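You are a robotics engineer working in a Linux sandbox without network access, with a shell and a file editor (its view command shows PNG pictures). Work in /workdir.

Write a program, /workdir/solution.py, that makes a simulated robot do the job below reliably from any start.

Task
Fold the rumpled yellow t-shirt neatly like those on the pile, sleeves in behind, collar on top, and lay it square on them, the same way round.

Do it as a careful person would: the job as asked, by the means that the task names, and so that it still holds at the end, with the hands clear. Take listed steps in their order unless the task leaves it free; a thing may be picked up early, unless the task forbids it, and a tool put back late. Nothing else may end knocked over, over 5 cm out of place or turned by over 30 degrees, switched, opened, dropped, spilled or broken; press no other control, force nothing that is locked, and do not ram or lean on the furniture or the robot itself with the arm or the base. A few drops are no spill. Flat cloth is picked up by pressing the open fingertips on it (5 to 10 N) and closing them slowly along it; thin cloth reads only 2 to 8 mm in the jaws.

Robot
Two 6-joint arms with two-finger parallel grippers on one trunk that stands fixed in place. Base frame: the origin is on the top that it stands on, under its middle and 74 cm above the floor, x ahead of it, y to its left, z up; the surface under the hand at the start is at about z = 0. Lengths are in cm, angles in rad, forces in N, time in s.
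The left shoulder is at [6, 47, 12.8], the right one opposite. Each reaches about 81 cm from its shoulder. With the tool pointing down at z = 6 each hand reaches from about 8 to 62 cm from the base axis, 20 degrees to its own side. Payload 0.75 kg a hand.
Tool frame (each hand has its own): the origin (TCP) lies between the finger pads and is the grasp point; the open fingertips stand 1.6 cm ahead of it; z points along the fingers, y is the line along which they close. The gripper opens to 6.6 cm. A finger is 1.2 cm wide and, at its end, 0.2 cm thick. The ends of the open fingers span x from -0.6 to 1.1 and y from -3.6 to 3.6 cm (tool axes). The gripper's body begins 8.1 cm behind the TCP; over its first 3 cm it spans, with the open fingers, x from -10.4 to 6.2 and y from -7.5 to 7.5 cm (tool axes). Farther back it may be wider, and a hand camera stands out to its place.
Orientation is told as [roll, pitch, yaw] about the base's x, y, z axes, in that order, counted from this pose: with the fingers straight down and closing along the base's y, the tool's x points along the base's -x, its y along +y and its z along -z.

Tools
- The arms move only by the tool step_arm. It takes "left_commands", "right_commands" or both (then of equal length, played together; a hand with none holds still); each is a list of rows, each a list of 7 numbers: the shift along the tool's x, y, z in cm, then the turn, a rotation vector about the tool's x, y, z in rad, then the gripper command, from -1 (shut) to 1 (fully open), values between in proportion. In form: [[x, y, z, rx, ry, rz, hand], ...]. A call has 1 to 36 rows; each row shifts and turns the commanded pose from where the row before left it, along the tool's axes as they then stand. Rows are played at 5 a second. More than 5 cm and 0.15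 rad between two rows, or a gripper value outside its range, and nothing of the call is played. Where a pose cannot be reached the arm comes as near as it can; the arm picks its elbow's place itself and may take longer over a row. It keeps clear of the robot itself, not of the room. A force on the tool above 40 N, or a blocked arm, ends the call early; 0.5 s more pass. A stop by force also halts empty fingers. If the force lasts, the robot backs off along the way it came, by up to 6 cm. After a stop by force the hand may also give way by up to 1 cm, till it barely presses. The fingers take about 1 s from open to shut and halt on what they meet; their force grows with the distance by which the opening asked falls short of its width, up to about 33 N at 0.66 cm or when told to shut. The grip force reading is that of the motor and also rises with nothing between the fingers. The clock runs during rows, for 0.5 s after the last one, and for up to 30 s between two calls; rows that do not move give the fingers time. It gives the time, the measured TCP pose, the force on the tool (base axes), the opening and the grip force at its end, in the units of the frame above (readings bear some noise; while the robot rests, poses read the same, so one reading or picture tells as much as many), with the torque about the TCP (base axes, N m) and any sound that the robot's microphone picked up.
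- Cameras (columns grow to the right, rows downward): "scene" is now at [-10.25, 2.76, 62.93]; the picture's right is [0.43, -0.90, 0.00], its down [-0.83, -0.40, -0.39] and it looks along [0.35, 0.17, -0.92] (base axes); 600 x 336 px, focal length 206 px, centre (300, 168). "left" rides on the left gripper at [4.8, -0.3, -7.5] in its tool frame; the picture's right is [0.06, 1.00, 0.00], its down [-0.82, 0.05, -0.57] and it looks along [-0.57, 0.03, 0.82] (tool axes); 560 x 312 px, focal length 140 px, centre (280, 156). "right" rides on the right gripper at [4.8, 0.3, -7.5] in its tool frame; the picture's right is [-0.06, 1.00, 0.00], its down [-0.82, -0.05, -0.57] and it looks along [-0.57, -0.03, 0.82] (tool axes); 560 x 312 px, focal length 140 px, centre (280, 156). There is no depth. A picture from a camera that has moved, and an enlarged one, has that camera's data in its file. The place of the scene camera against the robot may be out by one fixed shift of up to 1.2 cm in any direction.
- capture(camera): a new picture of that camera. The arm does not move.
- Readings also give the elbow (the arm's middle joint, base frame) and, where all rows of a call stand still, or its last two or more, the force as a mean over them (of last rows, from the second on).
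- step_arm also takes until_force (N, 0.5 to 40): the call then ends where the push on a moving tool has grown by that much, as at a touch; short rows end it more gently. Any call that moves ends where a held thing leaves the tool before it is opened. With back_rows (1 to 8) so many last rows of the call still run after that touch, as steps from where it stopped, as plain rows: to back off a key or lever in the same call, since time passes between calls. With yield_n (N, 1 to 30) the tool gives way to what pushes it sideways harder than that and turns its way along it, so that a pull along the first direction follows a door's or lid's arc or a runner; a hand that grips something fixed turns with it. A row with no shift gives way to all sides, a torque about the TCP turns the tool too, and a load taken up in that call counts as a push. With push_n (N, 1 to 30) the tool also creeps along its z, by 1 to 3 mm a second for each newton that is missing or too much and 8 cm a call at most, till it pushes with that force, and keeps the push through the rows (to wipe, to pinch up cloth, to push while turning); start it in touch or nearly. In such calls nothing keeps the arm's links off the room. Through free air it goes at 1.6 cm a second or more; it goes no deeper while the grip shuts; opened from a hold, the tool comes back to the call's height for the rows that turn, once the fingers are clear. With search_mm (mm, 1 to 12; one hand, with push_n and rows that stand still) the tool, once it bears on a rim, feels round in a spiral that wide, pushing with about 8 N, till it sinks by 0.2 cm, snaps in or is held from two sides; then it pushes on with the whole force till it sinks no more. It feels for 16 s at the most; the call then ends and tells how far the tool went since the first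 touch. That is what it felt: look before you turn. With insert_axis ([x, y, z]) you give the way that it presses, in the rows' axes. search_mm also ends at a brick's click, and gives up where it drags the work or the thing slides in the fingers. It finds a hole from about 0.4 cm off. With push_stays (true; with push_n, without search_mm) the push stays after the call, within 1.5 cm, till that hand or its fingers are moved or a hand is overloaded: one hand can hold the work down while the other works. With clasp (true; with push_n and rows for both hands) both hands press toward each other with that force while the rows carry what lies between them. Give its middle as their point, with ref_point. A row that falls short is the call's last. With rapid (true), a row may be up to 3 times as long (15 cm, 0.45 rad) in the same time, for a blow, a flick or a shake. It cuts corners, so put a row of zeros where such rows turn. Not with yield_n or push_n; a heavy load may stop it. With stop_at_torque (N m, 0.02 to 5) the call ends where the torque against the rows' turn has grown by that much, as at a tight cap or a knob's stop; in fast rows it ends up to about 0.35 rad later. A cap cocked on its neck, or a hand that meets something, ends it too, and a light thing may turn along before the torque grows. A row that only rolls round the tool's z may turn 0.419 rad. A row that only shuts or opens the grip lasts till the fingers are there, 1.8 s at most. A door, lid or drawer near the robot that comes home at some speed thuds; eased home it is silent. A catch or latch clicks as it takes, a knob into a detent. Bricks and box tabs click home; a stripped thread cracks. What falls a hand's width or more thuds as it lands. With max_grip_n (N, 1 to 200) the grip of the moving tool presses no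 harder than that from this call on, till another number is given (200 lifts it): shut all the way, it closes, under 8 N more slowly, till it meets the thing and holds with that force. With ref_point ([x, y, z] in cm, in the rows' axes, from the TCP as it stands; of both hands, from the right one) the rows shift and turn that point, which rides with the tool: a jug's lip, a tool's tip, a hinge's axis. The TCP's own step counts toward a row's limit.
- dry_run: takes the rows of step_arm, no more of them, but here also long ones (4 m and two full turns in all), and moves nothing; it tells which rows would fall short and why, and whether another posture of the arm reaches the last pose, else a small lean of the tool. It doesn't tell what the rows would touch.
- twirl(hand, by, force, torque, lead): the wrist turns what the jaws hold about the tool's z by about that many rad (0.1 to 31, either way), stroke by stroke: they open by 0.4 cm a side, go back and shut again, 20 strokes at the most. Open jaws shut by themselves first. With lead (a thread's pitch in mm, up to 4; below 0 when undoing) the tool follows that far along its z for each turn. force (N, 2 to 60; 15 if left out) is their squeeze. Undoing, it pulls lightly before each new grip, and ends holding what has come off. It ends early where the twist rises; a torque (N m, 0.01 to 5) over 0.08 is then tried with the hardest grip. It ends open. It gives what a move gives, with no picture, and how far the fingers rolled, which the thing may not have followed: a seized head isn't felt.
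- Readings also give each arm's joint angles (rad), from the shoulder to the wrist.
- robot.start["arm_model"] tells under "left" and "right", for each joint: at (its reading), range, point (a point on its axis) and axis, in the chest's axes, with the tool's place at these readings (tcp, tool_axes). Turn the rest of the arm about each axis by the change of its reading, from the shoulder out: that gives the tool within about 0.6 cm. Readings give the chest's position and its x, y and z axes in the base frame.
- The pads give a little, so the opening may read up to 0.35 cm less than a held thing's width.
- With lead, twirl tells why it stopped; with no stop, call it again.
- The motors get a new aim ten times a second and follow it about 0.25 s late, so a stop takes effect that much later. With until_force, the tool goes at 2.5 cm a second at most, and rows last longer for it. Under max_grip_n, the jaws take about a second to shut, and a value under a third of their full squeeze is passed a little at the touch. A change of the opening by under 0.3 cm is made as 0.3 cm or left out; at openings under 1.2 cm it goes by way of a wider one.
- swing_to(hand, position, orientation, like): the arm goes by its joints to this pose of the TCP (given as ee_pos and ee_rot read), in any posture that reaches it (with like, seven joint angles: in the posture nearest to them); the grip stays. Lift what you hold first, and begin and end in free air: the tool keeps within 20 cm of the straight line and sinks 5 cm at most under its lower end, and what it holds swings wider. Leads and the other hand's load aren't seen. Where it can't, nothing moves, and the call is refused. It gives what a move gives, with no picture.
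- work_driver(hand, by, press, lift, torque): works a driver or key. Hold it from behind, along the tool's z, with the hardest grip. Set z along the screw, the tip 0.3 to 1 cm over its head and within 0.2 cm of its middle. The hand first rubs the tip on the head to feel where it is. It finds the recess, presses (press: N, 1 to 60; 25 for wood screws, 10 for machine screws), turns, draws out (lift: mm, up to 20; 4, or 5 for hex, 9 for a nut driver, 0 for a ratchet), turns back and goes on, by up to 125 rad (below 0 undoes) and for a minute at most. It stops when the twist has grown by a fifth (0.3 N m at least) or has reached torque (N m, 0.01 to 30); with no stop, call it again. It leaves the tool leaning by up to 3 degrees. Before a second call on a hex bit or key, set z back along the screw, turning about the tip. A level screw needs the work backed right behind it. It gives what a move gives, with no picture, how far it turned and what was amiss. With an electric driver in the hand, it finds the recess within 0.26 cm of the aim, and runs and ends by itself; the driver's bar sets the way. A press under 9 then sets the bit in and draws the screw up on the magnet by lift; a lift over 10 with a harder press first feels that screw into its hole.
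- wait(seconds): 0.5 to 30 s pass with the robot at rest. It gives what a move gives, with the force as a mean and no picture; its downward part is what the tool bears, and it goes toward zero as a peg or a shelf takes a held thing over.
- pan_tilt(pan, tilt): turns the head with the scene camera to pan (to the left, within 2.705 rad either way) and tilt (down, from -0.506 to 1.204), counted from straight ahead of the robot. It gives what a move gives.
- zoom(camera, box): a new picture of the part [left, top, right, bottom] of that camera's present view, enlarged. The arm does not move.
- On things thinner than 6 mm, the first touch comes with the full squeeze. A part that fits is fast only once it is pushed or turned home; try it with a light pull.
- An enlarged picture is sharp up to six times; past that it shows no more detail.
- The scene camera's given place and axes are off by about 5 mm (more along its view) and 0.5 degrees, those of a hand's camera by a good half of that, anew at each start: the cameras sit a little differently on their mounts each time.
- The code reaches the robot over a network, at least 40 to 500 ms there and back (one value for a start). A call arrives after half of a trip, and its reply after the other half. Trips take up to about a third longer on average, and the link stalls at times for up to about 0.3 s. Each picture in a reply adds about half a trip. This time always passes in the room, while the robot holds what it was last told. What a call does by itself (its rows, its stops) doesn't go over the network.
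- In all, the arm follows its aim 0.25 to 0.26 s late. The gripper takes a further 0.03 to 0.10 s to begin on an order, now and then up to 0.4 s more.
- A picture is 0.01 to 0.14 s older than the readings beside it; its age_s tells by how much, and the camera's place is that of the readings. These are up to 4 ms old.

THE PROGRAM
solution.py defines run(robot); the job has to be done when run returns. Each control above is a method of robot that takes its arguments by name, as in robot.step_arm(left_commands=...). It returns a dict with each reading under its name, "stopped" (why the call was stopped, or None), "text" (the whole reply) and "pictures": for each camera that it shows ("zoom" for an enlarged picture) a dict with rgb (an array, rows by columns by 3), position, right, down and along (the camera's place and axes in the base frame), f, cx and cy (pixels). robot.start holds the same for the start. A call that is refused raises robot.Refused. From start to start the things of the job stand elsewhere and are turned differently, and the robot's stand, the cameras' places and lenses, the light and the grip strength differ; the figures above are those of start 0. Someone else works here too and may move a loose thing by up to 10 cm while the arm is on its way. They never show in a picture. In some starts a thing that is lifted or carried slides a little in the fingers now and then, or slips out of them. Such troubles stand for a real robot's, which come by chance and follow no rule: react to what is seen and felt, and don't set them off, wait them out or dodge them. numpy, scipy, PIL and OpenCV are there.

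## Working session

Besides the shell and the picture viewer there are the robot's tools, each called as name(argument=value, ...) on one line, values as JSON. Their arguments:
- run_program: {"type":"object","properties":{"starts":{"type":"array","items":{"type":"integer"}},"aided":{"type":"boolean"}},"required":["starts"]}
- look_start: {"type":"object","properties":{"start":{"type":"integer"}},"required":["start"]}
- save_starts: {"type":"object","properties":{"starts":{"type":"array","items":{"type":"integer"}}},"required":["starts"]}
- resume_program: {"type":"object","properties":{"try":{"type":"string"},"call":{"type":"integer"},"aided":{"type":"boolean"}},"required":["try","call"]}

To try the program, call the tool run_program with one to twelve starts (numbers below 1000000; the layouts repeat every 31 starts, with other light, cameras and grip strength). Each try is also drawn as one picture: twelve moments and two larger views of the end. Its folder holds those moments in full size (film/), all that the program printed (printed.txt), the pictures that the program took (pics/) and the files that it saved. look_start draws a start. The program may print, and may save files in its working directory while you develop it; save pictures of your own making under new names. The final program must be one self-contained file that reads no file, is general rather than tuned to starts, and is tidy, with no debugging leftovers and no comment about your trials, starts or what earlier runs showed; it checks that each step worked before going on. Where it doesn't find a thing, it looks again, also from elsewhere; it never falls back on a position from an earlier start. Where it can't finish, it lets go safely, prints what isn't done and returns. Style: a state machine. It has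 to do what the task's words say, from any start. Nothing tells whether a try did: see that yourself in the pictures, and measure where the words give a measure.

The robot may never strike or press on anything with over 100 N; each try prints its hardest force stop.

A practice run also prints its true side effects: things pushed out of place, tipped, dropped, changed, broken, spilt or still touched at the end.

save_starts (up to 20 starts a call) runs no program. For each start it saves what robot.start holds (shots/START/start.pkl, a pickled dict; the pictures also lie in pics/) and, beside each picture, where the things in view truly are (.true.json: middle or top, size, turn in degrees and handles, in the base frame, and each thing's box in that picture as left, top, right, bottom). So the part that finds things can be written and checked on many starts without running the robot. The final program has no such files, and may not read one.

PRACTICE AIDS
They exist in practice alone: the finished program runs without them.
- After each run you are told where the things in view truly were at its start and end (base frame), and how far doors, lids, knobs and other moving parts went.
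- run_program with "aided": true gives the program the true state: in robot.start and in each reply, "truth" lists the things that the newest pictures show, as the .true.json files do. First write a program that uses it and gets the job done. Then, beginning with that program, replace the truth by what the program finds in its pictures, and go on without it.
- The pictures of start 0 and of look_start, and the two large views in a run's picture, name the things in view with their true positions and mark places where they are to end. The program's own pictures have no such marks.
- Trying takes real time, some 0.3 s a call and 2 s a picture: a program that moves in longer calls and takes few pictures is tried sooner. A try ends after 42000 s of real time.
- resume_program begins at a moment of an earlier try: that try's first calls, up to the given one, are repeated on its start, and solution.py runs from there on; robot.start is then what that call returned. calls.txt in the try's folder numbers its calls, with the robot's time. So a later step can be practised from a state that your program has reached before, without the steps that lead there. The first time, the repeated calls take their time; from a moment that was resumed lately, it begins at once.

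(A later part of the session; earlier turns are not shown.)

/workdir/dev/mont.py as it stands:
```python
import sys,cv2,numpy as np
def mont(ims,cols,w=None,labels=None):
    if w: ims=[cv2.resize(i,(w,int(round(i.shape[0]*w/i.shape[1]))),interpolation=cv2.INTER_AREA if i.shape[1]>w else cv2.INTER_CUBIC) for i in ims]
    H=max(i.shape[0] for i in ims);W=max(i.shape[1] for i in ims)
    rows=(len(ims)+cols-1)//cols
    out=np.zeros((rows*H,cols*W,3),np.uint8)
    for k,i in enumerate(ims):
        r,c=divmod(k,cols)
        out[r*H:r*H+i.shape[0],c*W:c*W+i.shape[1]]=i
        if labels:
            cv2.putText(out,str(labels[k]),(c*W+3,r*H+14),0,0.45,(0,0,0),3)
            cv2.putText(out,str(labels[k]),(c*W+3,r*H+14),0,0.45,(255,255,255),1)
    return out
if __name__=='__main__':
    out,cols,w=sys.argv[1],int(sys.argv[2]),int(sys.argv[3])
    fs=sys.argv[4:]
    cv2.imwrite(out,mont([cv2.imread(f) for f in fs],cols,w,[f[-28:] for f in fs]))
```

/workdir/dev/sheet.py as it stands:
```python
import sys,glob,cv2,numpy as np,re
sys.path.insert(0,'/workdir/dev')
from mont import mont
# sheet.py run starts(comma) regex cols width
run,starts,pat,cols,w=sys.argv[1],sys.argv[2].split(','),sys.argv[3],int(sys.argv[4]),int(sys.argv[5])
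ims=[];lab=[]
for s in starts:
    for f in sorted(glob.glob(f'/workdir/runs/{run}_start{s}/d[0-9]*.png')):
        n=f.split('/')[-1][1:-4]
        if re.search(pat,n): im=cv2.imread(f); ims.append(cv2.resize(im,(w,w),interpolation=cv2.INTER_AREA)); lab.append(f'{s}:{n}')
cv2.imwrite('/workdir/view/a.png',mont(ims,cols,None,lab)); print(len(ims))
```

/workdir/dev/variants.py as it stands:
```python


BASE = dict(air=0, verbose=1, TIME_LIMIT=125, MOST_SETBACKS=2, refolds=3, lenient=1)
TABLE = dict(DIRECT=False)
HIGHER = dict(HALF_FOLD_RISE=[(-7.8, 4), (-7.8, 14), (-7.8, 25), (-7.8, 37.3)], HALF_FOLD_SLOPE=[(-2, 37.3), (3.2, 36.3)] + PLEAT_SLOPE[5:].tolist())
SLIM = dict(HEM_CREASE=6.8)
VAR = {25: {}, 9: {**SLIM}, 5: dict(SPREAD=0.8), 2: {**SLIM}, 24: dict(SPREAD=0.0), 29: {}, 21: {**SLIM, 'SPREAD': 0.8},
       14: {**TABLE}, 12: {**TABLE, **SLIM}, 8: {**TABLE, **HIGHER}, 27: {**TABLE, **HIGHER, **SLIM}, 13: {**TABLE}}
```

View /workdir/view/b.png

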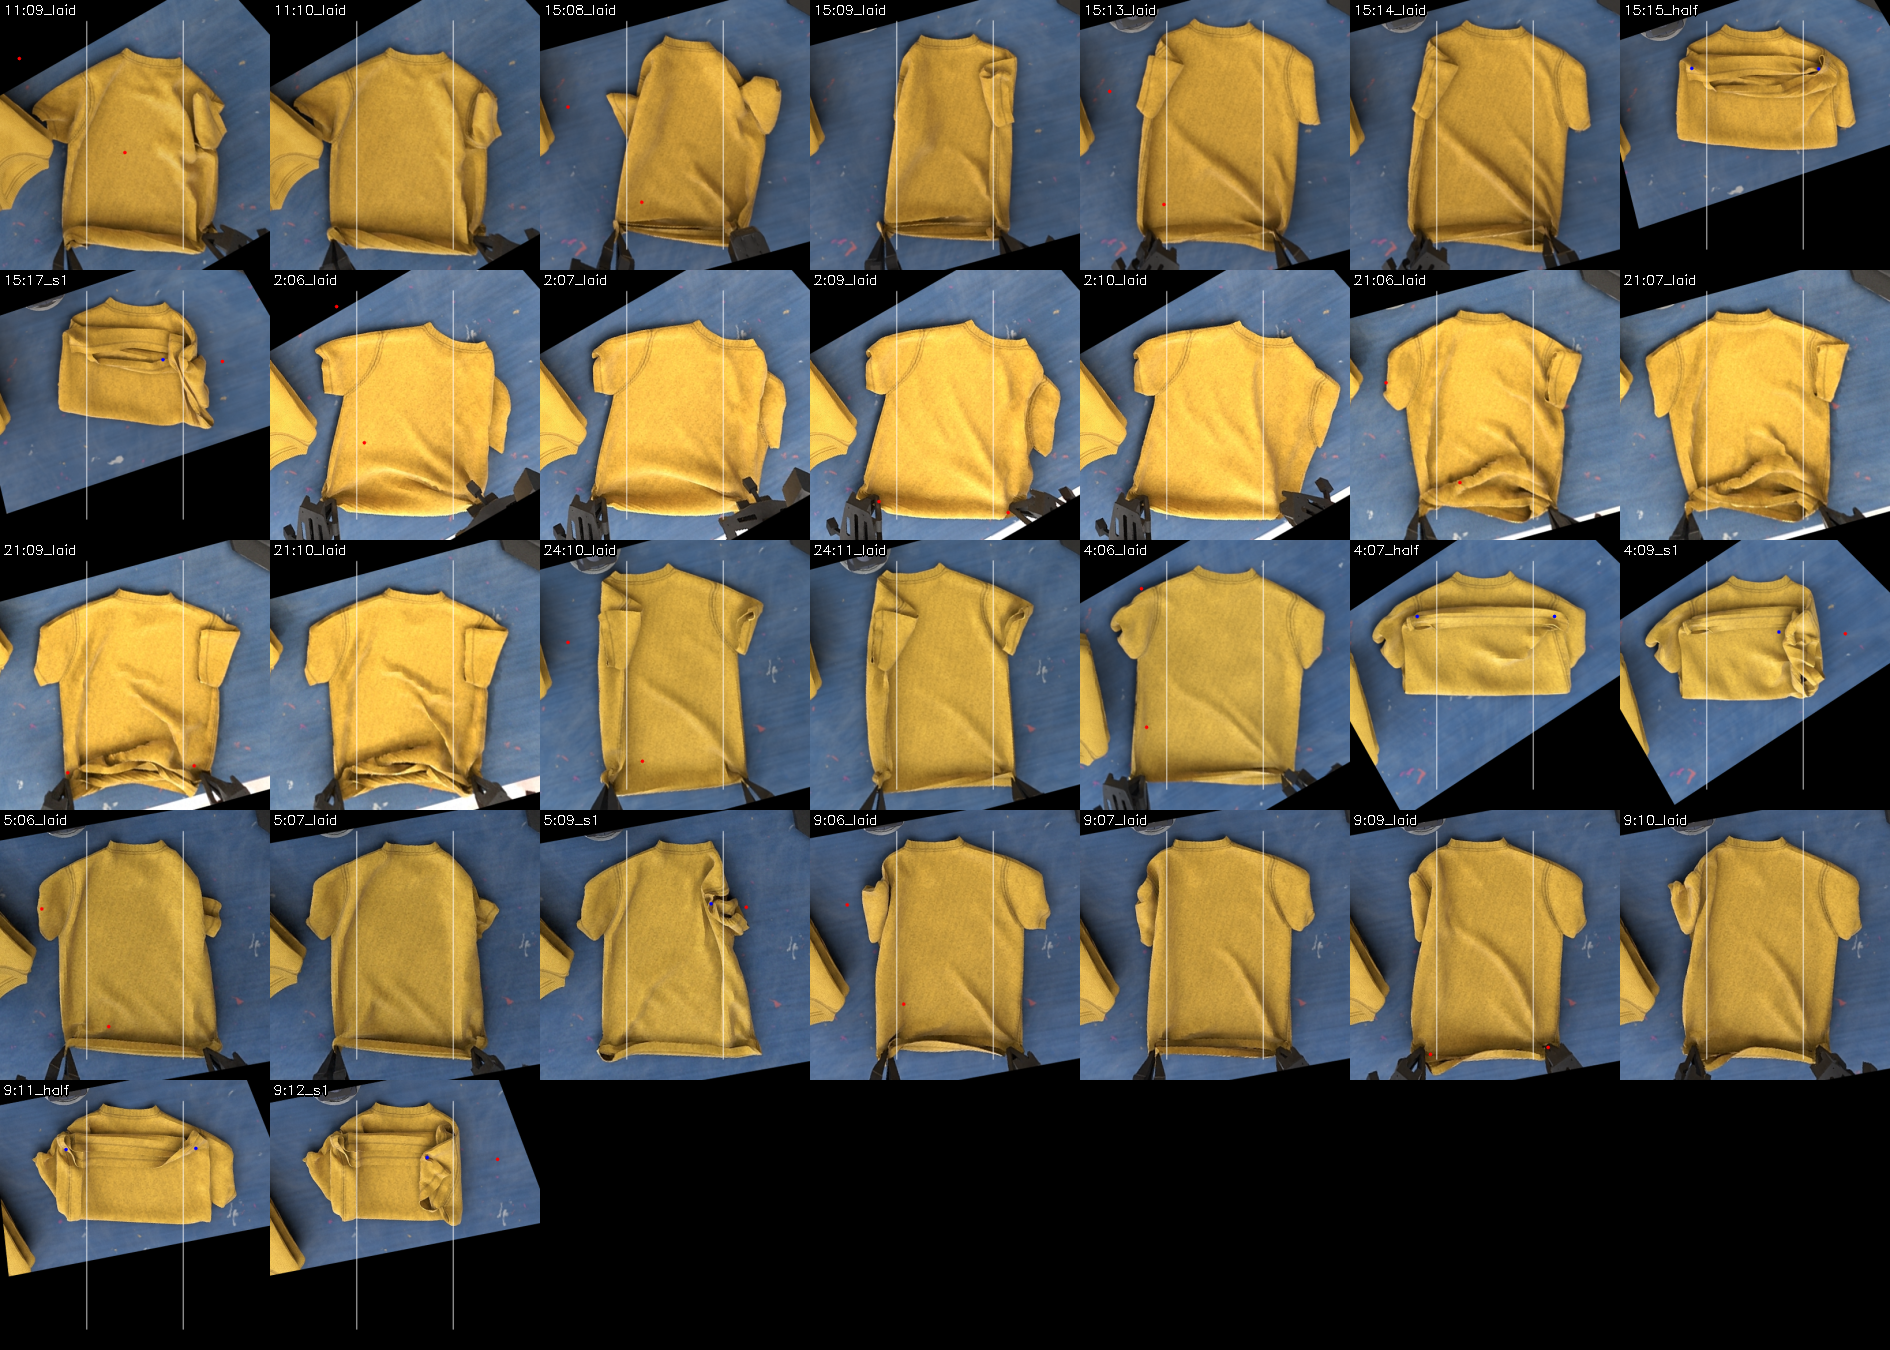

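View /workdir/view/a.png

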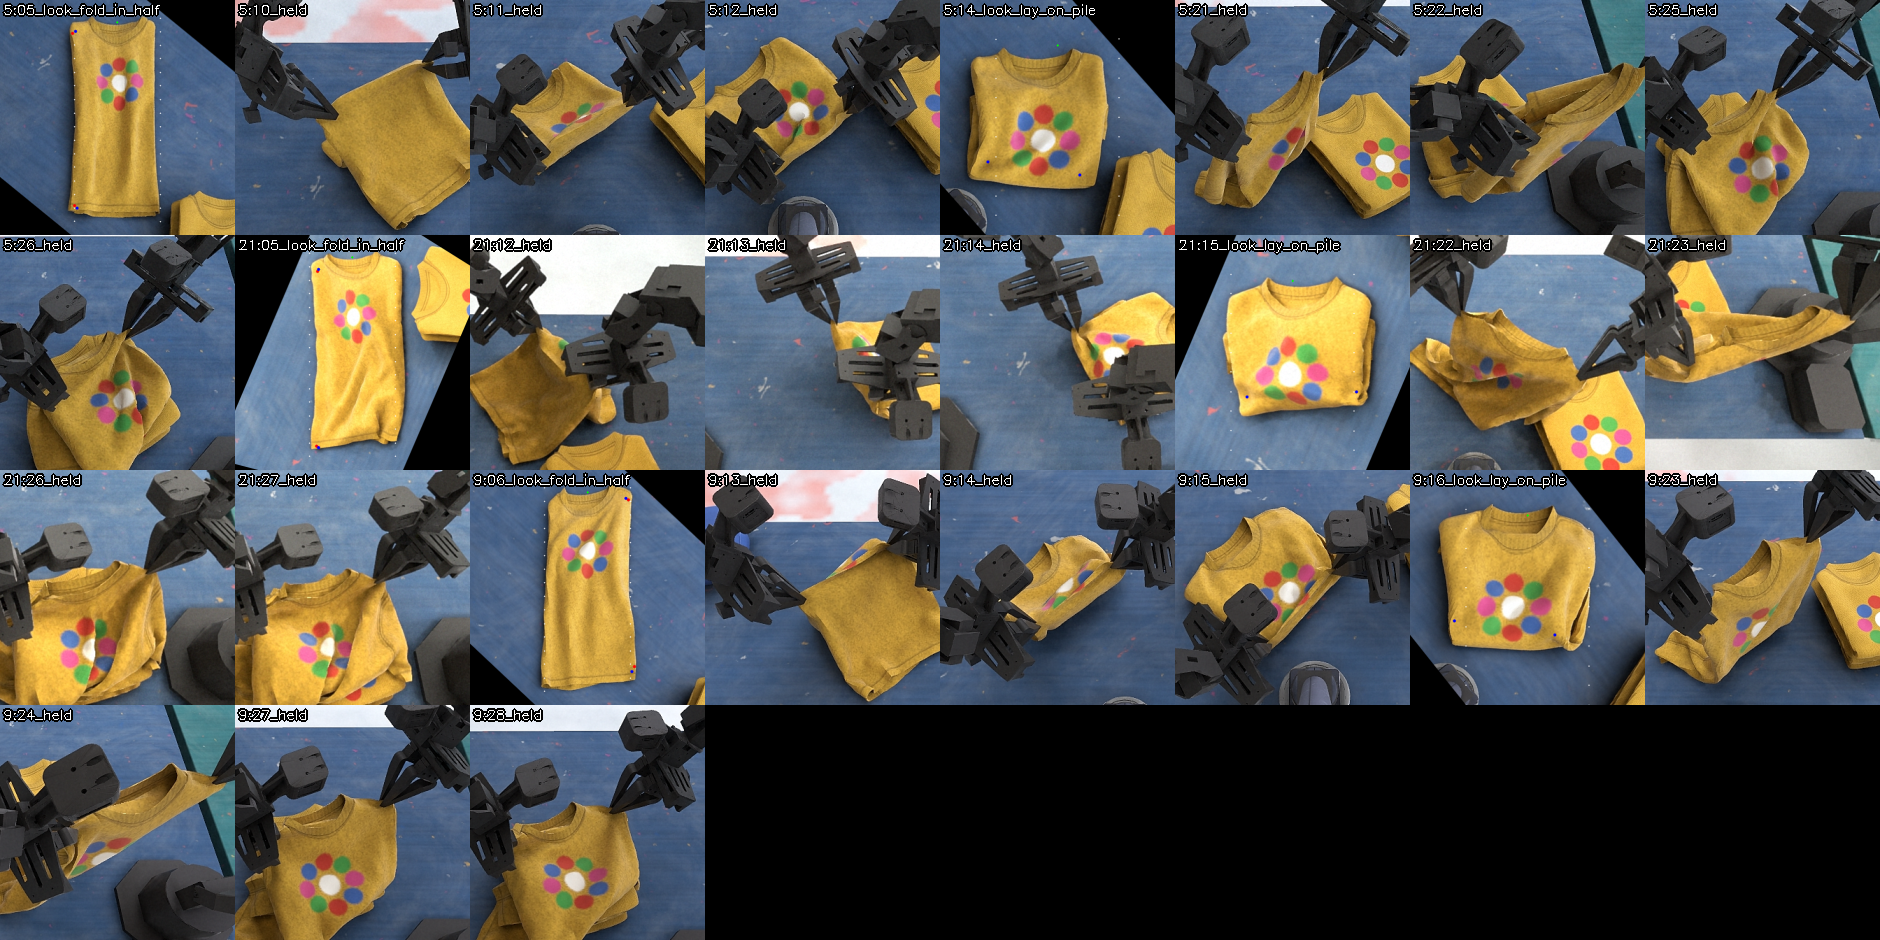

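```bash
cd /workdir; cut -c1-330 runs/017_start25/log.txt | head -70; head -c 600 runs/017_start25/calls.txt; grep -h "press" runs/016_start*/log.txt | tail -30 | cut -c1-220
```

```text
{}
[0] 0s/0 CALIBRATE
   cal [0.0795, 0.4793, 0.5153, -0.0002, -0.0028, -0.0043]
   pile [ 24.3 -21.5] 22 strips {'1l': (7.2, [30.0, 8.0], 30), '1r': (23.5, [33.0, 17.0], -98), '-1l': (13.5, [31.0, 17.0], 7), '-1r': (15.4, [31.0, 17.0], -53)}
[12] 12s/27 look area 356 print 0 collar 0.33 hems [49.7]
[12] 12s/27 SHAKE_OUT
   plan [9.7, 17.6] 0.3 ['left', ([34.0, 17.0], 38)] {'l': [(-51, 10), (-51, 72), (-51, 12)]} 0.1s
     press l r=40 tilt=10 z3.6 F2>z0.6 F15>z0.6 F11 e[-0.3 -0.4] W0.74 10s
     carry [17] 26s/318 l [ 7.2 -3.4 52.9] lag[-0.2 -0.1 -0.6] w0.41 q[ 1.5 -0.   1.   0.   1.   0.6]
     carry [20] 33s/446 l [51.  29.9  6.5] lag[-0.  -0.2  0.5] w0.41 q[ 0.3  0.4  1.5  0.2  1.1 -0.7]
   plan [9.5, 21.0] 0.5 [([35.0, 6.0], 158)] {'l': [(-51, 12), (-14, 48), (-14, 12)], 'r': [(43, 15), (80, 24), (80, 24)]} 0.2s
     press r r=59 tilt=15 z2.3 F3>z0.6 F14>z0.6 F7 e[ 0.4 -0.2] W0.22 9s
     carry [28] 47s/791 l [57.4 19.7 32.2] lag[-0.1 -0.  -0.3] w0.41 q[0.5 0.2 1.1 0.  1.  0.2] | r [ 40.8 -20.   31.9] lag[-0.2  0.1 -0.6] w0.22 q[ 0.6  0.1  1.2  0.1  1.5 -0.8]
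     carry [30] 52s/889 l [24.5 33.5  1.7] lag[ 0.3 -0.1  0.2] w0.41 q[ 0.7 -0.3  2.6 -0.1  0.6  0.5] | r [ 8.5 -6.2  1.3] lag[ 0.9  0.1 -0.2] w0.22 q[1.5 0.2 2.2 0.  0.4 0.1]
[34] 58s/934 look area 976 print 16 collar 0.09 hems [11.6, 21.2]
[34] 58s/934 LAY_BY_SHOULDERS
   plan [124.7, 9.7] 1.0 [([31.0, 12.0], 7)] {'r': [(85, 40), (64, 48), (64, 36)], 'l': [(-37, 15), (-57, 24), (-57, 12)]} 0.2s
     press r r=67 tilt=40 z2.8 F3>z-0.0 F7>z0.1 F11 e[-0.4  0.4] W0.22 10s
     press l r=29 tilt=15 z3.6 F3>z0.4 F17>z0.4 F14 e[ 0.  -0.4] W0.22 10s
     carry [41] 74s/1107 r [ 3.4 -3.5 41. ] lag[-0.1  0.4 -1.5] w0.22 q[ 1.8 -0.1  1.2 -0.5  1.3  0.6] | l [-0.  20.3 41.6] lag[-0.3 -0.2 -0.9] w0.18 q[ 2.  -0.3  1.2 -0.3  1.9  0.9]
     carry [44] 80s/1207 r [48.9  1.9  0.6] lag[-0.2 -0.2 -0.6] w0.18 q[ 0.8  0.8  1.1  0.4  0.7 -0.6] | l [45.4 26.3  1.2] lag[-0.5 -0.2 -0. ] w0.18 q[ 0.4  0.4  1.8  0.2  0.9 -0.7]
[49] 87s/1283 look area 1384 print 62 collar 0.25 hems [1.1, 10.1] | folded () len 42.7 top 1.4 hem(r 0.22 s -0.04) side-1(16.4..15.4 r 0.18 b 0.4) side1(16.2..15.5 r 0.05 b 0.1) print [ -0.7 -13.7] wr 0
       truth  neck (0.8 -0.5 0.2) own (-15.3 -40.5 1.8) (14.2 -42.7 1.4) (12.9 -14.8 2.7) (-19.3 -10.4 0.4) top 2.7 open 0.9 corners (14.7 -4.5 1.3) (-17.6 -6.6 1.8) (-15.3 -40.5 1.8) (15.2 -42.8 1.1)
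[49] 87s/1283 FOLD_FIRST_SIDE
   plan [7.4, 25.2, 14.8, 93.3] 2.1 [1, ([30.0, 8.0], 30)] {'l': [(10, 25), (30, 12), (30, 12)], 'r': [(10, 5), (30, 84), (30, 24)]} 0.2s
     press l r=60 tilt=25 z3.2 F3>z0.2 F8>z0.1 F12 e[ 0.3 -0.1] W0.55>z0.1 F11 e[ 0.3 -0.1] W0.55>z0.1 F11 e[ 0.3 -0.1] W0.55>z0.1 F11 e[ 0.3 -0.1] W0.55>z0.1 F11 e[ 0.3 -0.1] W0.55>z0.1 F11 e[ 0.3 -0.1] W0.55 17s
     press r r=48 tilt=5 z2.3 F3>z0.3 F6>z0.3 F12 e[0.4 0.1] W0.18>z2.7 F-5>z4.1 F-5>z2.6 F3>z0.3 F12>z0.3 F11 e[ 0.2 -0. ] W0.41 17s
     carry [60] 110s/1642 l [30.7 44.6 35.4] lag[ 0.3 -0.1 -0.1] w0.30 q[ 0.1 -0.4  1.5  0.   1.8  0.6] | r [-4.4 26.1 33.2] lag[ 0.3  0.3 -2.3] w0.33 q[1.6 0.7 0.8 0.8 0.4 0.6]
     carry [62] 116s/1743 l [48.3 13.8  4.4] lag[-0.1  0.3 -0.1] w0.30 q[ 0.7  0.6  1.3 -0.1  1.1  1.3] | r [13.9 -5.3  4.4] lag[ 0.6  0.1 -0.1] w0.30 q[1.3 0.5 1.5 0.1 1.4 0.8]
     carry [63] 117s/1777 l [51.   9.3  1. ] lag[-0.1  0.4 -0.2] w0.30 q[ 0.7  0.8  1.  -0.1  1.1  1.3] | r [15.7 -9.6  1. ] lag[ 0.5  0.3 -0.1] w0.30 q[1.3 0.6 1.5 0.  1.5 0.8]
     laid [63] 117s/1777 l err[ 0.   0.1 -0. ] w0.30 | r err[-0.1  0.2  0. ] w0.30
[68] 124s/1840 look area 1109 print 64 | folded (1,) len 43.4 top 1.1 hem(r 0.16 s -0.03) side-1(16.4..15.1 r 0.08 b 0.2) side1(8.8..8.1 r 0.21 b 0.3) print [ -0.3 -13.5] wr 0
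       truth  neck (0.7 -0.6 0.2) own (-14.5 -42.2 1.5) (0.1 -42.0 0.1) (-5.7 -8.4 0.4) (-23.1 -9.4 0.1) top 1.9 open 0.73 corners (9.1 -0.9 1.1) (-23.1 -9.4 0.1) (-14.5 -42.4 0.4) (8.1 -42.1 0.2)
[68] 124s/1840 FOLD_SECOND_SIDE
   plan [1.1, 56.1] 0.8 [] {'l': [(30, 0), (27, 36), (30, 12)], 'r': [(30, 15), (27, 12), (30, 12)]} 0.2s
     press l r=43 tilt=0 z3.4 F3>z0.4 F13>z0.4 F11 e[-0.   0.2] W0.59 10s
     press r r=50 tilt=15 z2.7 F3>z0.3 F13>z0.3 F13 e[ 0.1 -0.2] W0.52 10s
     carry [74] 138s/2005 l [51.4  7.1 15.6] lag[ 0.   0.  -0.1] w0.33 q[ 0.8  0.5  1.1 -0.4  1.   1.5] | r [ 17.2 -12.2  13. ] lag[ 0.4 -0.1 -0.7] w0.30 q[1.2 0.2 1.6 0.1 1.5 0.7]
     carry [75] 140s/2050 l [44.4 18.5  3.3] lag[-0.2 -0.3 -0.9] w0.30 q[ 0.7  0.5  1.5 -0.2  1.1  1.3] | r [11.5 -2.4  2.8] lag[ 0.7 -0.6 -0.8] w0.30 q[1.4 0.6 1.4 0.1 1.3 0.8]
     carry [76] 141s/2079 l [42.3 22.6  1.3] lag[-0.3 -0.4 -0.5] w0.30 q[ 0.7  0.4  1.7 -0.2  1.   1.3] | r [9.1 1.7 0.9] lag[ 1.  -0.5 -0.8] w0.30 q[1.4 0.7 1.2 0.2 1.4 0.9]
     laid [76] 141s/2079 l err[-0.  -0.1  0.3] w0.30 | r err[0.3 0.1 0.1] w0.30
[81] 148s/2138 look area 746 print 64 | folded (1, -1) len 42.8 top 1.4 hem(r 0.12 s 0.00) side-1(8.4..9.2 r 0.46 b 1.3) side1(8.0..8.8 r 0.08 b 0.1) print [  0.7 -12.9] wr 1
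       truth  neck (0.4 -0.3 0.2) own (-5.3 -42.3 0.2) (0.9 -41.9 0.2) (-7.8 -7.8 0.1) (4.1 -7.4 1.1) top 2.5 open 0.5 corners (7.9 0.3 0.6) (-9.7 -2.0 1.1) (-9.5 -41.6 0.8) (8.6 -41.4 0.9)
[81] 148s/2138 FOLD_ONTO_PILE
   plan [0.0, 0.0, 0.0] 16.4 [] {'l': [(0.5, -0.0, -0.9), (0.8, 0.3, -0.5), (1.0, 0.0, -0.0), (0.7, 0.2, -0.7)], 'r': [(0.5, 0.4, -0.8), (0.8, 0.4, -0.4), (0.8, 0.4, -0.4), (0.7, 0.2, -0.7)]} 0.4s
   TEXT 85 stops so far: 1, the hardest at 40 N / stopped in row 6 (left hand): the force on the tool passed its limit at 40 N (the readings are from after the stop); the commanded pose is now the measured one
     press l r=44 tilt=28 z4.2 F3>z1.6 F21 10s
     press r r=69 tilt=40 z3.7 F3>z1.1 F14 10s
   SETBACK [85] 158s/2168 l [40.4 22.1  1.2] w3.26 q[0.5 0.2 2.1 0.6 0.5 0.5] | r [48.   7.   0.5] w2.85 q[ 0.8  0.9  1.   0.4  0.7 -0. ]
fold_onto_pile: a move was stopped: stopped in row 6 (left hand): the force on the tool passed its limit at 40 N (the readings are from after the stop); the commanded pose is now the measured one
[86] 158s/2173 RECOVER
   TEXT 88 stops so far: 1, the hardest at 40 N
   TEXT 90 stops so far: 1, the hardest at 40 N
   TEXT 91 stops so far: 1, the hardest at 40 N
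   TEXT 93 stops so far: 1, the hardest at 40 N
[95] 170s/2299 look area 745 print 64 | folded (1, -1) len 42.8 top 1.4 hem(r 0.12 s 0.00) side-1(8.3..9.1 r 0.46 b 1.3) side1(8.1..8.9 r 0.07 b 0.1) print [  0.7 -13. ] wr 0
       truth  neck (0.4 -0.3 0.2) own (-5.3 -42.3 0.2) (0.9 -41.9 0.2) (-7.7 -7.8 0.1) (4.1 -7.4 1.1) top 2.5 open 0.5 corners (7.9 0.3 0.6) (-9.6 -2.0 1.1) (-9.5 -41.6 0.8) (8.7 -41.4 0.9)
[95] 170s/2299 FOLD_ONTO_PILE
   plan [0.0, 0.0, 0.0] 16.4 [] {'l': [(0.5, 0.0, -0.9), (0.8, 0.3, -0.5), (1.0, 0.0, -0.0), (0.7, 0.2, -0.7)], 'r': [(0.5, 0.4, -0.8), (0.8, 0.4, -0.4), (0.8, 0.4, -0.4), (0.7, 0.2, -0.7)]} 0.5s
   TEXT 96 stops so far: 1, the hardest at 40 N
   TEXT 97 stops so far: 1, the hardest at 40 N
   TEXT 98 stops so far: 2, the hardest at 40 N / stopped in row 5 (left hand): the force on the tool passed its limit at 40 N (the readings are from after the stop); the commanded pose is now the measured one
     press l r=44 tilt=28 z4.7 F2>z1.6 F23 8s
     press r r=69 tilt=40 z2.7 F4>z1.0 F11 8s
   SETBACK [98] 179s/2322 l [40.3 22.3  1.4] w4.11 q[0.5 0.2 2.1 0.6 0.5 0.5] | r [47.5  7.1  0.7] w3.51 q[ 0.8  0.9  1.   0.4  0.7 -0. ]
fold_onto_pile: a move was stopped: stopped in row 5 (left hand): the force on the tool passed its limit at 40 N (the readings are from after the stop); the commanded pose is now the measured one
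[99] 179s/2324 RECOVER
   TEXT 101 stops so far: 2, the hardest at 40 N
   TEXT 103 stops so far: 2, the hardest at 40 N
   TEXT 104 stops so far: 2, the hardest at 40 N
1 1.8 s pan_tilt
2 3.1 s step_arm
3 3.5 s capture
4 6.1 s step_arm
5 6.3 s zoom
6 6.8 s zoom
7 9.2 s step_arm
8 9.5 s zoom
9 10.0 s zoom
10 12.3 s step_arm
11 12.6 s capture
12 13.7 s zoom
13 18.3 s step_arm
14 19.7 s step_arm
15 21.8 s step_arm
16 24.2 s step_arm
17 26.5 s step_arm
18 28.7 s step_arm
19 30.6 s step_arm
20 32.6 s step_arm
21 32.8 s capture
22 33.2 s zoom
23 35.9 s step_arm
24 38.6 s step_arm
25 39.7 s step_arm
26 41.9 s step_arm
27 44.6 s step_arm
28 47.1 s step_arm
29 49.6 s step_arm
30 51.8 s step_arm
31 54.0 s step_arm
32 57.6 s step_arm
33 57.9 s capture
34 58.3 s zoom
35 
```

```bash
cd /workdir; cp solution.py old/sol017.py; cp -r src old/src017; cp dev/layer.py old/src017/; cat > solution.py <<'E'
def run(robot):
    print(robot.start['time'], robot.start['left_ee_pos'], list(robot.start.keys()))
E
```

```text
(no output)
```

resume_program(try="017_start25", call=81, aided=true)

```text
start 25: the program ran to its end; ended at 149 s after 0 calls; force stops 0; side effects: none; picture: runs/018_start25/film.png
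truly, at the start (base frame, cm): yellow t-shirt middle [7.6, 15.0, 2.6], its own corners (two of the hem, then the upper outer ends) [[9.4, 14.5, 0.1], [5.4, 19.9, 0.1], [2.9, 23.2, 0.5], [14.9, 8.4, 0.1]], the middle of its top edge [6.3, 26.4, 0.1], 24% lying open; folded yellow t-shirt middle [24.6, -21.5, 5.2], turned -68.0 degrees; folded yellow t-shirt middle [25.0, -21.2, 3.1], turned -67.0 degrees; folded yellow t-shirt middle [24.7, -21.8, 1.0], turned -69.0 degrees; lunch box lid middle [47.7, 56.9, 6.7], turned to -0.0 degrees (shut 0.0, open 105.0); lunch box middle [48.0, 57.0, 2.2], turned -78.0 degrees; water bottle middle [48.0, -85.0, 10.7], turned -78.0 degrees
truly, at the end (base frame, cm): yellow t-shirt middle [30.7, 7.4, 0.7], its own corners (two of the hem, then the upper outer ends) [[8.0, 1.4, 0.2], [11.2, -3.9, 0.2], [37.7, 19.2, 0.1], [43.4, 8.8, 1.1]], the middle of its top edge [48.1, 15.3, 0.2], 50% lying open; lunch box lid middle [47.7, 56.9, 6.7], turned to -0.0 degrees (shut 0.0, open 105.0); lunch box middle [48.0, 57.0, 2.2], turned -78.0 degrees; folded yellow t-shirt middle [24.6, -21.5, 5.2], turned -68.0 degrees; folded yellow t-shirt middle [25.0, -21.2, 3.1], turned -67.0 degrees; folded yellow t-shirt middle [24.7, -21.8, 1.0], turned -69.0 degrees; lid middle [48.0, -85.0, 21.0], turned -78.0 degrees; water bottle middle [48.0, -85.0, 10.7], turned -78.0 degrees
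truly, parts that move: lunch box lid turns from 0 (shut) to 105 (open) degrees: -0 at the start, -0 to -0 on the way, -0 at the end
149.2 [33.16, 47.09, 24.99] ['stopped', 'text', 'time', 'left_ee_pos', 'left_ee_rot', 'left_ft_force', 'left_wrist_torque', 'left_grip_width', 'left_grasp_force', 'left_joint angles', 'left_elbow', 'right_ee_pos', 'right_ee_rot', 'right_ft_force', 'right_wrist_torque', 'right_grip_width', 'right_grasp_force', 'right_joint angles', 'right_elbow', 'chest position', 'chest axes', 'head pan, tilt', '2.18 times; it has an f, cx and cy of its own', 'truth', 'pictures', 'arm_model']
```

```bash
cd /workdir; ls runs | tail -60 | grep -v fake; cat solution.py | head; cat dev/build.py dev/ed.py dev/fake.py dev/puppet.py
```

```text
015_start21
015_start24
015_start25
015_start30
015_start4
015_start5
015_start9
016_start19
016_start21
016_start25
016_start26
016_start27
016_start28
016_start29
016_start30
016_start5
016_start7
016_start8
016_start9
017_start12
017_start13
017_start14
017_start2
017_start21
017_start24
017_start25
017_start27
017_start29
017_start5
017_start8
017_start9
018_start25
def run(robot):
    print(robot.start['time'], robot.start['left_ee_pos'], list(robot.start.keys()))
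import glob,sys
s=''.join(open(f).read() for f in sorted(glob.glob('/workdir/src/*.py')))
open('/workdir/dev/sol.py','w').write(s)
d=s+''.join(open('/workdir/dev/'+f).read() for f in('layer.py','puppet.py','variants.py'))
open('/workdir/dev/devsol.py','w').write(d)
if 'dev' in sys.argv: open('/workdir/solution.py','w').write(d)
if 'final' in sys.argv: open('/workdir/solution.py','w').write(s)
def sub(path,a,b,cnt=1):
    s=open('/workdir/'+path).read(); assert a in s,(path,a); open('/workdir/'+path,'w').write(s.replace(a,b,cnt))
def between(path,a,b,new):
    s=open('/workdir/'+path).read(); i=s.index(a); j=s.index(b,i) if b else len(s); open('/workdir/'+path,'w').write(s[:i]+new+s[j:])
# kinematic stand-in robot for smoke tests: replays given pictures
import sys,pickle,numpy as np,cv2,json,glob; sys.path.insert(0,'/workdir/dev')
from sol import *
def scene(s):
    f=glob.glob(f'/workdir/runs/006_start{s}/D.pkl')
    if f: return pickle.load(open(f[0],'rb'))['scene']
    f=sorted(glob.glob(sorted(glob.glob(f'/workdir/runs/01[2-9]_start{s}'))[-1]+'/pics/*_scene.png')); f=[x for x in f if int(x.split('/')[-1][:3])>=9][0]
    d=json.load(open(f[:-4]+'.json')); d['rgb']=cv2.imread(f)[...,::-1].copy(); return d
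class Fake:
    class Refused(Exception): pass
    def __init__(S,s):
        S.start=pickle.load(open((glob.glob(f'/workdir/shots/{s}/start.pkl')+['/workdir/shots/25/start.pkl'])[0],'rb')); S.P=scene(s); S.R={k:v for k,v in S.start.items() if k not in('pictures','text')}; S.t=0
    def out(S,**k): return {**S.R,'time':S.t,'stopped':None,'text':'time',**k}
    def pan_tilt(S,pan,tilt): return S.out()
    def wait(S,seconds): return S.out()
    def swing_to(S,hand,position,orientation,like=None): S.R[hand+'_ee_pos']=position; S.R[hand+'_ee_rot']=orientation; return S.out()
    def capture(S,camera): return S.out(pictures={camera:dict(S.P)})
    def zoom(S,camera,box):
        p=dict(S.P); k=min(600/(box[2]-box[0]),336/(box[3]-box[1])); c=np.array([box[0]+box[2],box[1]+box[3]])/2; t=np.array([300,168])-k*c
        p['rgb']=cv2.warpAffine(p['rgb'],np.array([[k,0,t[0]],[0,k,t[1]]]),(600,336)); p['f']*=k; p['cx']=p['cx']*k+t[0]; p['cy']=p['cy']*k+t[1]
        return S.out(pictures={'zoom':p})
    def step_arm(S,**k):
        for s in SIDES:
            rows=k.get(s+'_commands')
            if not rows: continue
            assert len(rows)<=36
            p=np.array(S.R[s+'_ee_pos'],float); R=Rotation.from_euler('xyz',S.R[s+'_ee_rot']).as_matrix()@TOOL_DOWN
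            for r in rows:
                assert np.linalg.norm(r[:3])<=5 and np.linalg.norm(r[3:6])<=.15 and -1<=r[6]<=1,r
                p=p+R@r[:3]; R=R@turn(r[3:6]); sp=arm_posture(s,p+R@FINGERTIP,R)[0]; assert sp<59.8,(s,p,sp)
            S.R[s+'_ee_pos']=p.tolist(); S.R[s+'_ee_rot']=Rotation.from_matrix(R@TOOL_DOWN).as_euler('xyz').tolist(); S.R[s+'_grip_width']=max(.3,(rows[-1][6]+1)*3.3); n=len(rows)
        S.t+=n*.2+.7; return S.out()
if __name__=='__main__':
    import devsol as D,os,time
    for s in sys.argv[1].split(','):
        os.makedirs(f'/workdir/runs/fake_start{s}',exist_ok=True); os.chdir(f'/workdir/runs/fake_start{s}'); os.system('rm -f d*.png')
        V={**D.BASE,'verbose':0,**eval(sys.argv[2] if len(sys.argv)>2 else '{}')}; p=D.Puppet(Fake(int(s)),False,V); j=D.Dev(p,V,p); print('=====',s); j.run()


class Puppet:
    """Paints a make-believe shirt into the pictures and lifts low poses clear of the real one."""
    def __init__(S, r, air, V):
        S.r = r; S.air = air; S.V = V; S.Refused = r.Refused; S.shape = None; S.mark = None; S.cmd = {}; S.shut = {}; S.start = S.fix(dict(r.start)); S.heap = None
        for s in SIDES: S.sync(s, S.start)
    def up(S, p): return p + UP * 9 * np.clip(1 - p[2] / 25, 0, 1) * S.air
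    def down(S, p): return p - UP * 9 * np.clip(1 - (p[2] - 9) / 16, 0, 1) * S.air
    def axes(S, o, s): return Rotation.from_euler('xyz', o[s + '_ee_rot']).as_matrix() @ TOOL_DOWN
    def sync(S, s, o): S.cmd[s] = np.array(o[s + '_ee_pos'], float), S.axes(o, s)
    def fix(S, o):
        for s in SIDES:
            if s + '_ee_pos' in o: o[s + '_ee_pos'] = S.down(np.array(o[s + '_ee_pos'], float)).tolist()
            if S.shut.get(s) and s + '_grip_width' in o: o[s + '_grip_width'] = 1.2
        return o
    def pan_tilt(S, **k): return S.fix(S.r.pan_tilt(**k))
    def wait(S, **k):
        o = S.fix(S.r.wait(**k))
        for s in SIDES: S.sync(s, o)
        return o
    def swing_to(S, **k):
        o = S.fix(S.r.swing_to(**k)); S.cmd[k['hand']] = np.array(k['position']), Rotation.from_euler('xyz', k['orientation']).as_matrix() @ TOOL_DOWN; return o
    def step_arm(S, **k):
        for s in SIDES:
            rows = []
            for r in k.get(s + '_commands', []):
                p, R = S.cmd[s]; q = p + R @ r[:3]; d = R.T @ (S.up(q) - S.up(p)); rows.append([*d.tolist(), *r[3:]]); S.cmd[s] = q, R @ turn(r[3:6]); S.shut[s] = r[6] == -1
            if rows: k[s + '_commands'] = rows
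        return S.fix(S.r.step_arm(**k))
    def paint(S, p):
        p = dict(p); v = View(p); im = v.rgb.copy()
        if S.shape is not None:
            m = widened(yellow(im) & ~v.covered_by(S.pile.corners(1.2)), 9) & ~v.covered_by(S.pile.corners(1.2)); ring = widened(m, 15) & ~m & ~v.covered_by(S.pile.corners(1.2))
            if m.any(): im[widened(m, 9) & ~v.covered_by(S.pile.corners(1.2))] = np.median(im[ring], 0)
            for poly in S.shape: cv2.fillPoly(im, [np.round(16 * (v.pixel(at_height(poly, .5)) - .5)).astype(np.int32)], (220, 170, 50), cv2.LINE_AA, 4)
            off = S.table.top.distance(v.on_plane(np.stack(np.indices(im.shape[:2])[::-1], -1) + .5, .5 * UP, UP)) > 0.2; im[off] = v.rgb[off]
            if S.mark is not None: cv2.fillPoly(im, [v.pixel(at_height(S.mark + 4.4 * direction(np.linspace(0, 6.28, 30)), .5)).astype(np.int32)], (200, 60, 120))
        p['rgb'] = im; return p
    def capture(S, **k): o = S.fix(S.r.capture(**k)); o['pictures'] = {c: S.paint(p) for c, p in o['pictures'].items()}; return o
    def zoom(S, **k): o = S.fix(S.r.zoom(**k)); o['pictures'] = {c: S.paint(p) for c, p in o['pictures'].items()}; return o
    def planned(S, job, best): S.pile = job.eyes.pile; S.table = job.eyes.table
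    def trail(S, side, F): S.first = side; S.mark = None; S.shape = [F.world([(-1, 0), (1, 0), (7, -25), (5, -41), (0, -45), (-7, -30)])]
    def after(S, st, job):
        G = job.laid_in; O = resampled(OUTLINE, .4)
        if st is State.SHAKE_OUT:
            e = {s: job.plan.legs[-1][s][-1][0][:2] for s in SIDES}; a, b = e[S.first], e[OTHER[S.first]]; back = unit(job.plan.legs[-1][S.first][0][0][:2] - a)
            g = 1 if np.cross(at_height(b - a, 0), at_height(back, 0))[2] > 0 else -1; c, h = np.array([-23. * g, -12]), np.array([13.5 * g, -41.5])
            F = Frame((0, 0), heading(b - a) - heading(Frame((0, 0), 0).world(h - c))); F = Frame((a + b) / 2 - F.world((c + h) / 2), F.angle); W = F.world(O); d = (W - a) @ back
            S.shape = [W - np.minimum(d, 0)[:, None] * back, W - (np.maximum(d, 0) + 2 * np.minimum(d, 0))[:, None] * back]; S.mark = F.world((0, -12)) if g > 0 else None; S.flip = g < 0
        elif st in (State.LAY_BY_SHOULDERS, State.LAY_BY_HEM):
            if st is State.LAY_BY_SHOULDERS and (S.flip or S.V.get('hem')): O[:, 1] = np.minimum(O[:, 1], -4)
            S.shape = [G.world(O)]; S.mark = G.world((0, -14.6))
        elif st in (State.FOLD_FIRST_SIDE, State.FOLD_SECOND_SIDE):
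            for w in job.folded: O[:, 0] = w * np.minimum(w * O[:, 0], 9.0 + O[:, 1] / 33)
            S.shape = [G.world(O)]; S.mark = G.world((0, -14.6))
        elif st is State.FOLD_IN_HALF:
            O[:, 0] = np.clip(O[:, 0], -9.2, 9.2); O[:, 1] = np.maximum(O[:, 1], -21.5); G = G.moved((0, -8)); S.shape = [G.world(O)]; S.mark = G.world((0, -14.6))
        elif st in (State.LAY_ON_PILE, State.FOLD_ONTO_PILE): S.shape = []; S.mark = None
```

```bash
cd /workdir; cut -c1-200 runs/016_start25/log.txt | head -24; grep -h -A3 'FOLD_ONTO\|FOLD_IN_HALF\|LAY_ON_PILE' runs/017_start{9,5,14}/log.txt | grep press | cut -c1-250; tail -3 runs/017_start25/calls.txt; ls -la --time-style=full-iso runs/018_start25 | head
```

```text
(45, 4, 3.5, 1, 3, 5)
cuff [18.   6.5] P [18.2 11.1] d [-1.  -0.3]
down e[ 1.  -0.1  1.5] F[ 5.8  3.6 22.4] W3.85
slid e[4.4 0.8 1.5] F[17.5 12.1 29.6] W3.89
shut e[3.9 0.3 1.6] F[14.6 10.1 26.5] W0.00
lifted e[-0.1  0.4 -0.9] F[ 0.3 -0.3 -5. ] W0.00
     press l r=46 tilt=28 z4.3 F4>z1.6 F22>z0.6 F13 e[ 1.  -0.7] W0.38>z0.6 F13 e[ 1.  -0.8] W0.38>z0.6 F12 e[ 1.1 -0.8] W0.38>z0.6 F14 e[ 1.1 -0.8] W0.38>z0.6 F13 e[ 1.1 -0.8] W0.38>z0.6 F12 e[ 1.1 -0.8] W0.38 21s
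     press r r=68 tilt=31 z4.2 F3>z0.5 F7>z-0.7 F7 e[0.  0.3] W0.22>z2.3 F-2>z3.3 F-1>z0.9 F3>z0.5 F8>z-0.8 F8 e[0.9 0.8] W0.16 21s
     press l r=45 tilt=28 z4.1 F3>z1.4 F21>z0.4 F13 e[ 0.7 -0.7] W0.49>z0.4 F12 e[ 0.8 -0.7] W0.49>z0.4 F11 e[ 0.8 -0.8] W0.49>z0.4 F11 e[ 0.8 -0.8] W0.49>z0.4 F11 e[ 0.8 -0.8] W0.49 22s
     press r r=70 tilt=40 z3.6 F3>z1.1 F8>z0.3 F8 e[0.2 0.4] W0.17>z2.3 F-3>z3.1 F0>z1.1 F7>z0.1 F8 e[0.4 1.2] W0.00 22s
     press l r=47 tilt=28 z4.6 F4>z1.4 F19>z0.3 F10 e[ 0.9 -0.5] W0.28 10s
     press r r=73 tilt=51 z2.6 F3>z1.0 F10>z0.5 F8 e[0.1 0.5] W0.38 10s
     press l r=46 tilt=28 z4.4 F3>z1.1 F16>z-0.0 F8 e[ 0.4 -0.8] W0.46 9s
     press r r=70 tilt=40 z4.4 F4>z1.5 F10>z0.6 F8 e[ 0.4 -0. ] W0.43 9s
     press l r=45 tilt=28 z4.1 F3>z1.1 F11>z-0.0 F5 e[ 0.4 -0.5] W0.42>z4.6 F-4>z3.8 F0>z1.3 F4>z1.1 F12>z-0.1 F12 e[ 1.8 -1.5] W0.46 18s
     press r r=65 tilt=31 z4.6 F4>z1.4 F14>z0.2 F10 e[ 1.2 -0.8] W0.00>z3.1 F-2>z3.9 F-1>z1.4 F7>z1.4 F12>z0.2 F8 e[1.3 0. ] W0.00 18s
     press l r=45 tilt=28 z4.6 F4>z1.1 F15>z-0.0 F12 e[ 0.7 -0.4] W0.56>z0.0 F9 e[ 0.8 -0.4] W0.56>z0.0 F11 e[ 0.8 -0.5] W0.56>z0.0 F10 e[ 0.8 -0.5] W0.56>z0.0 F9 e[ 0.8 -0.5] W0.56 17s
     press r r=65 tilt=31 z3.3 F3>z1.3 F15>z0.1 F11 e[ 1.6 -0.9] W0.00>z2.7 F-3>z2.4 F-1>z1.3 F9>z0.2 F5 e[0.5 0.3] W0.00 17s
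     press l r=45 tilt=28 z4.4 F4>z1.1 F12>z0.0 F6 e[ 0.4 -0.4] W0.35>z4.5 F-5>z3.9 F1>z1.4 F3>z1.1 F11>z-0.1 F8 e[ 2.  -1.6] W0.34 18s
     press r r=65 tilt=31 z3.0 F4>z1.3 F14>z0.2 F9 e[ 1.  -0.9] W0.00>z2.9 F-4>z2.5 F0>z1.3 F8>z1.3 F13>z0.1 F8 e[0.7 0.6] W0.00 18s
110 198.0 s step_arm
111 199.7 s step_arm
112 199.9 s capture
total 1392
drwxr-xr-x   4 agent agent    4096 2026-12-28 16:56:33.203679199 +0000 .
drwxr-xr-x 145 agent agent    4096 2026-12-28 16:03:52.371563673 +0000 ..
-rw-r--r--   1 agent agent    1502 1970-01-01 00:00:00.000000000 +0000 calls.txt
drwxr-xr-x   2 agent agent    4096 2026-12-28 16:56:33.187679198 +0000 film
-rw-r--r--   1 agent agent 1393119 1970-01-01 00:00:00.000000000 +0000 film.png
drwxr-xr-x   2 agent agent    4096 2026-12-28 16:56:13.533102028 +0000 pics
-rw-r--r--   1 agent agent     481 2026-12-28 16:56:13.555678481 +0000 printed.txt
-rw-r--r--   1 agent agent     101 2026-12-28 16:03:52.390426924 +0000 solution.py
```

```bash
cd /workdir; python dev/sheet.py 017 14 '(1[789]|2[0-3]|0[678])_' 5 380; cp view/a.png view/b.png;  python dev/sheet.py 017 9,5 'grip' 6 315
```

```text
10
15
```

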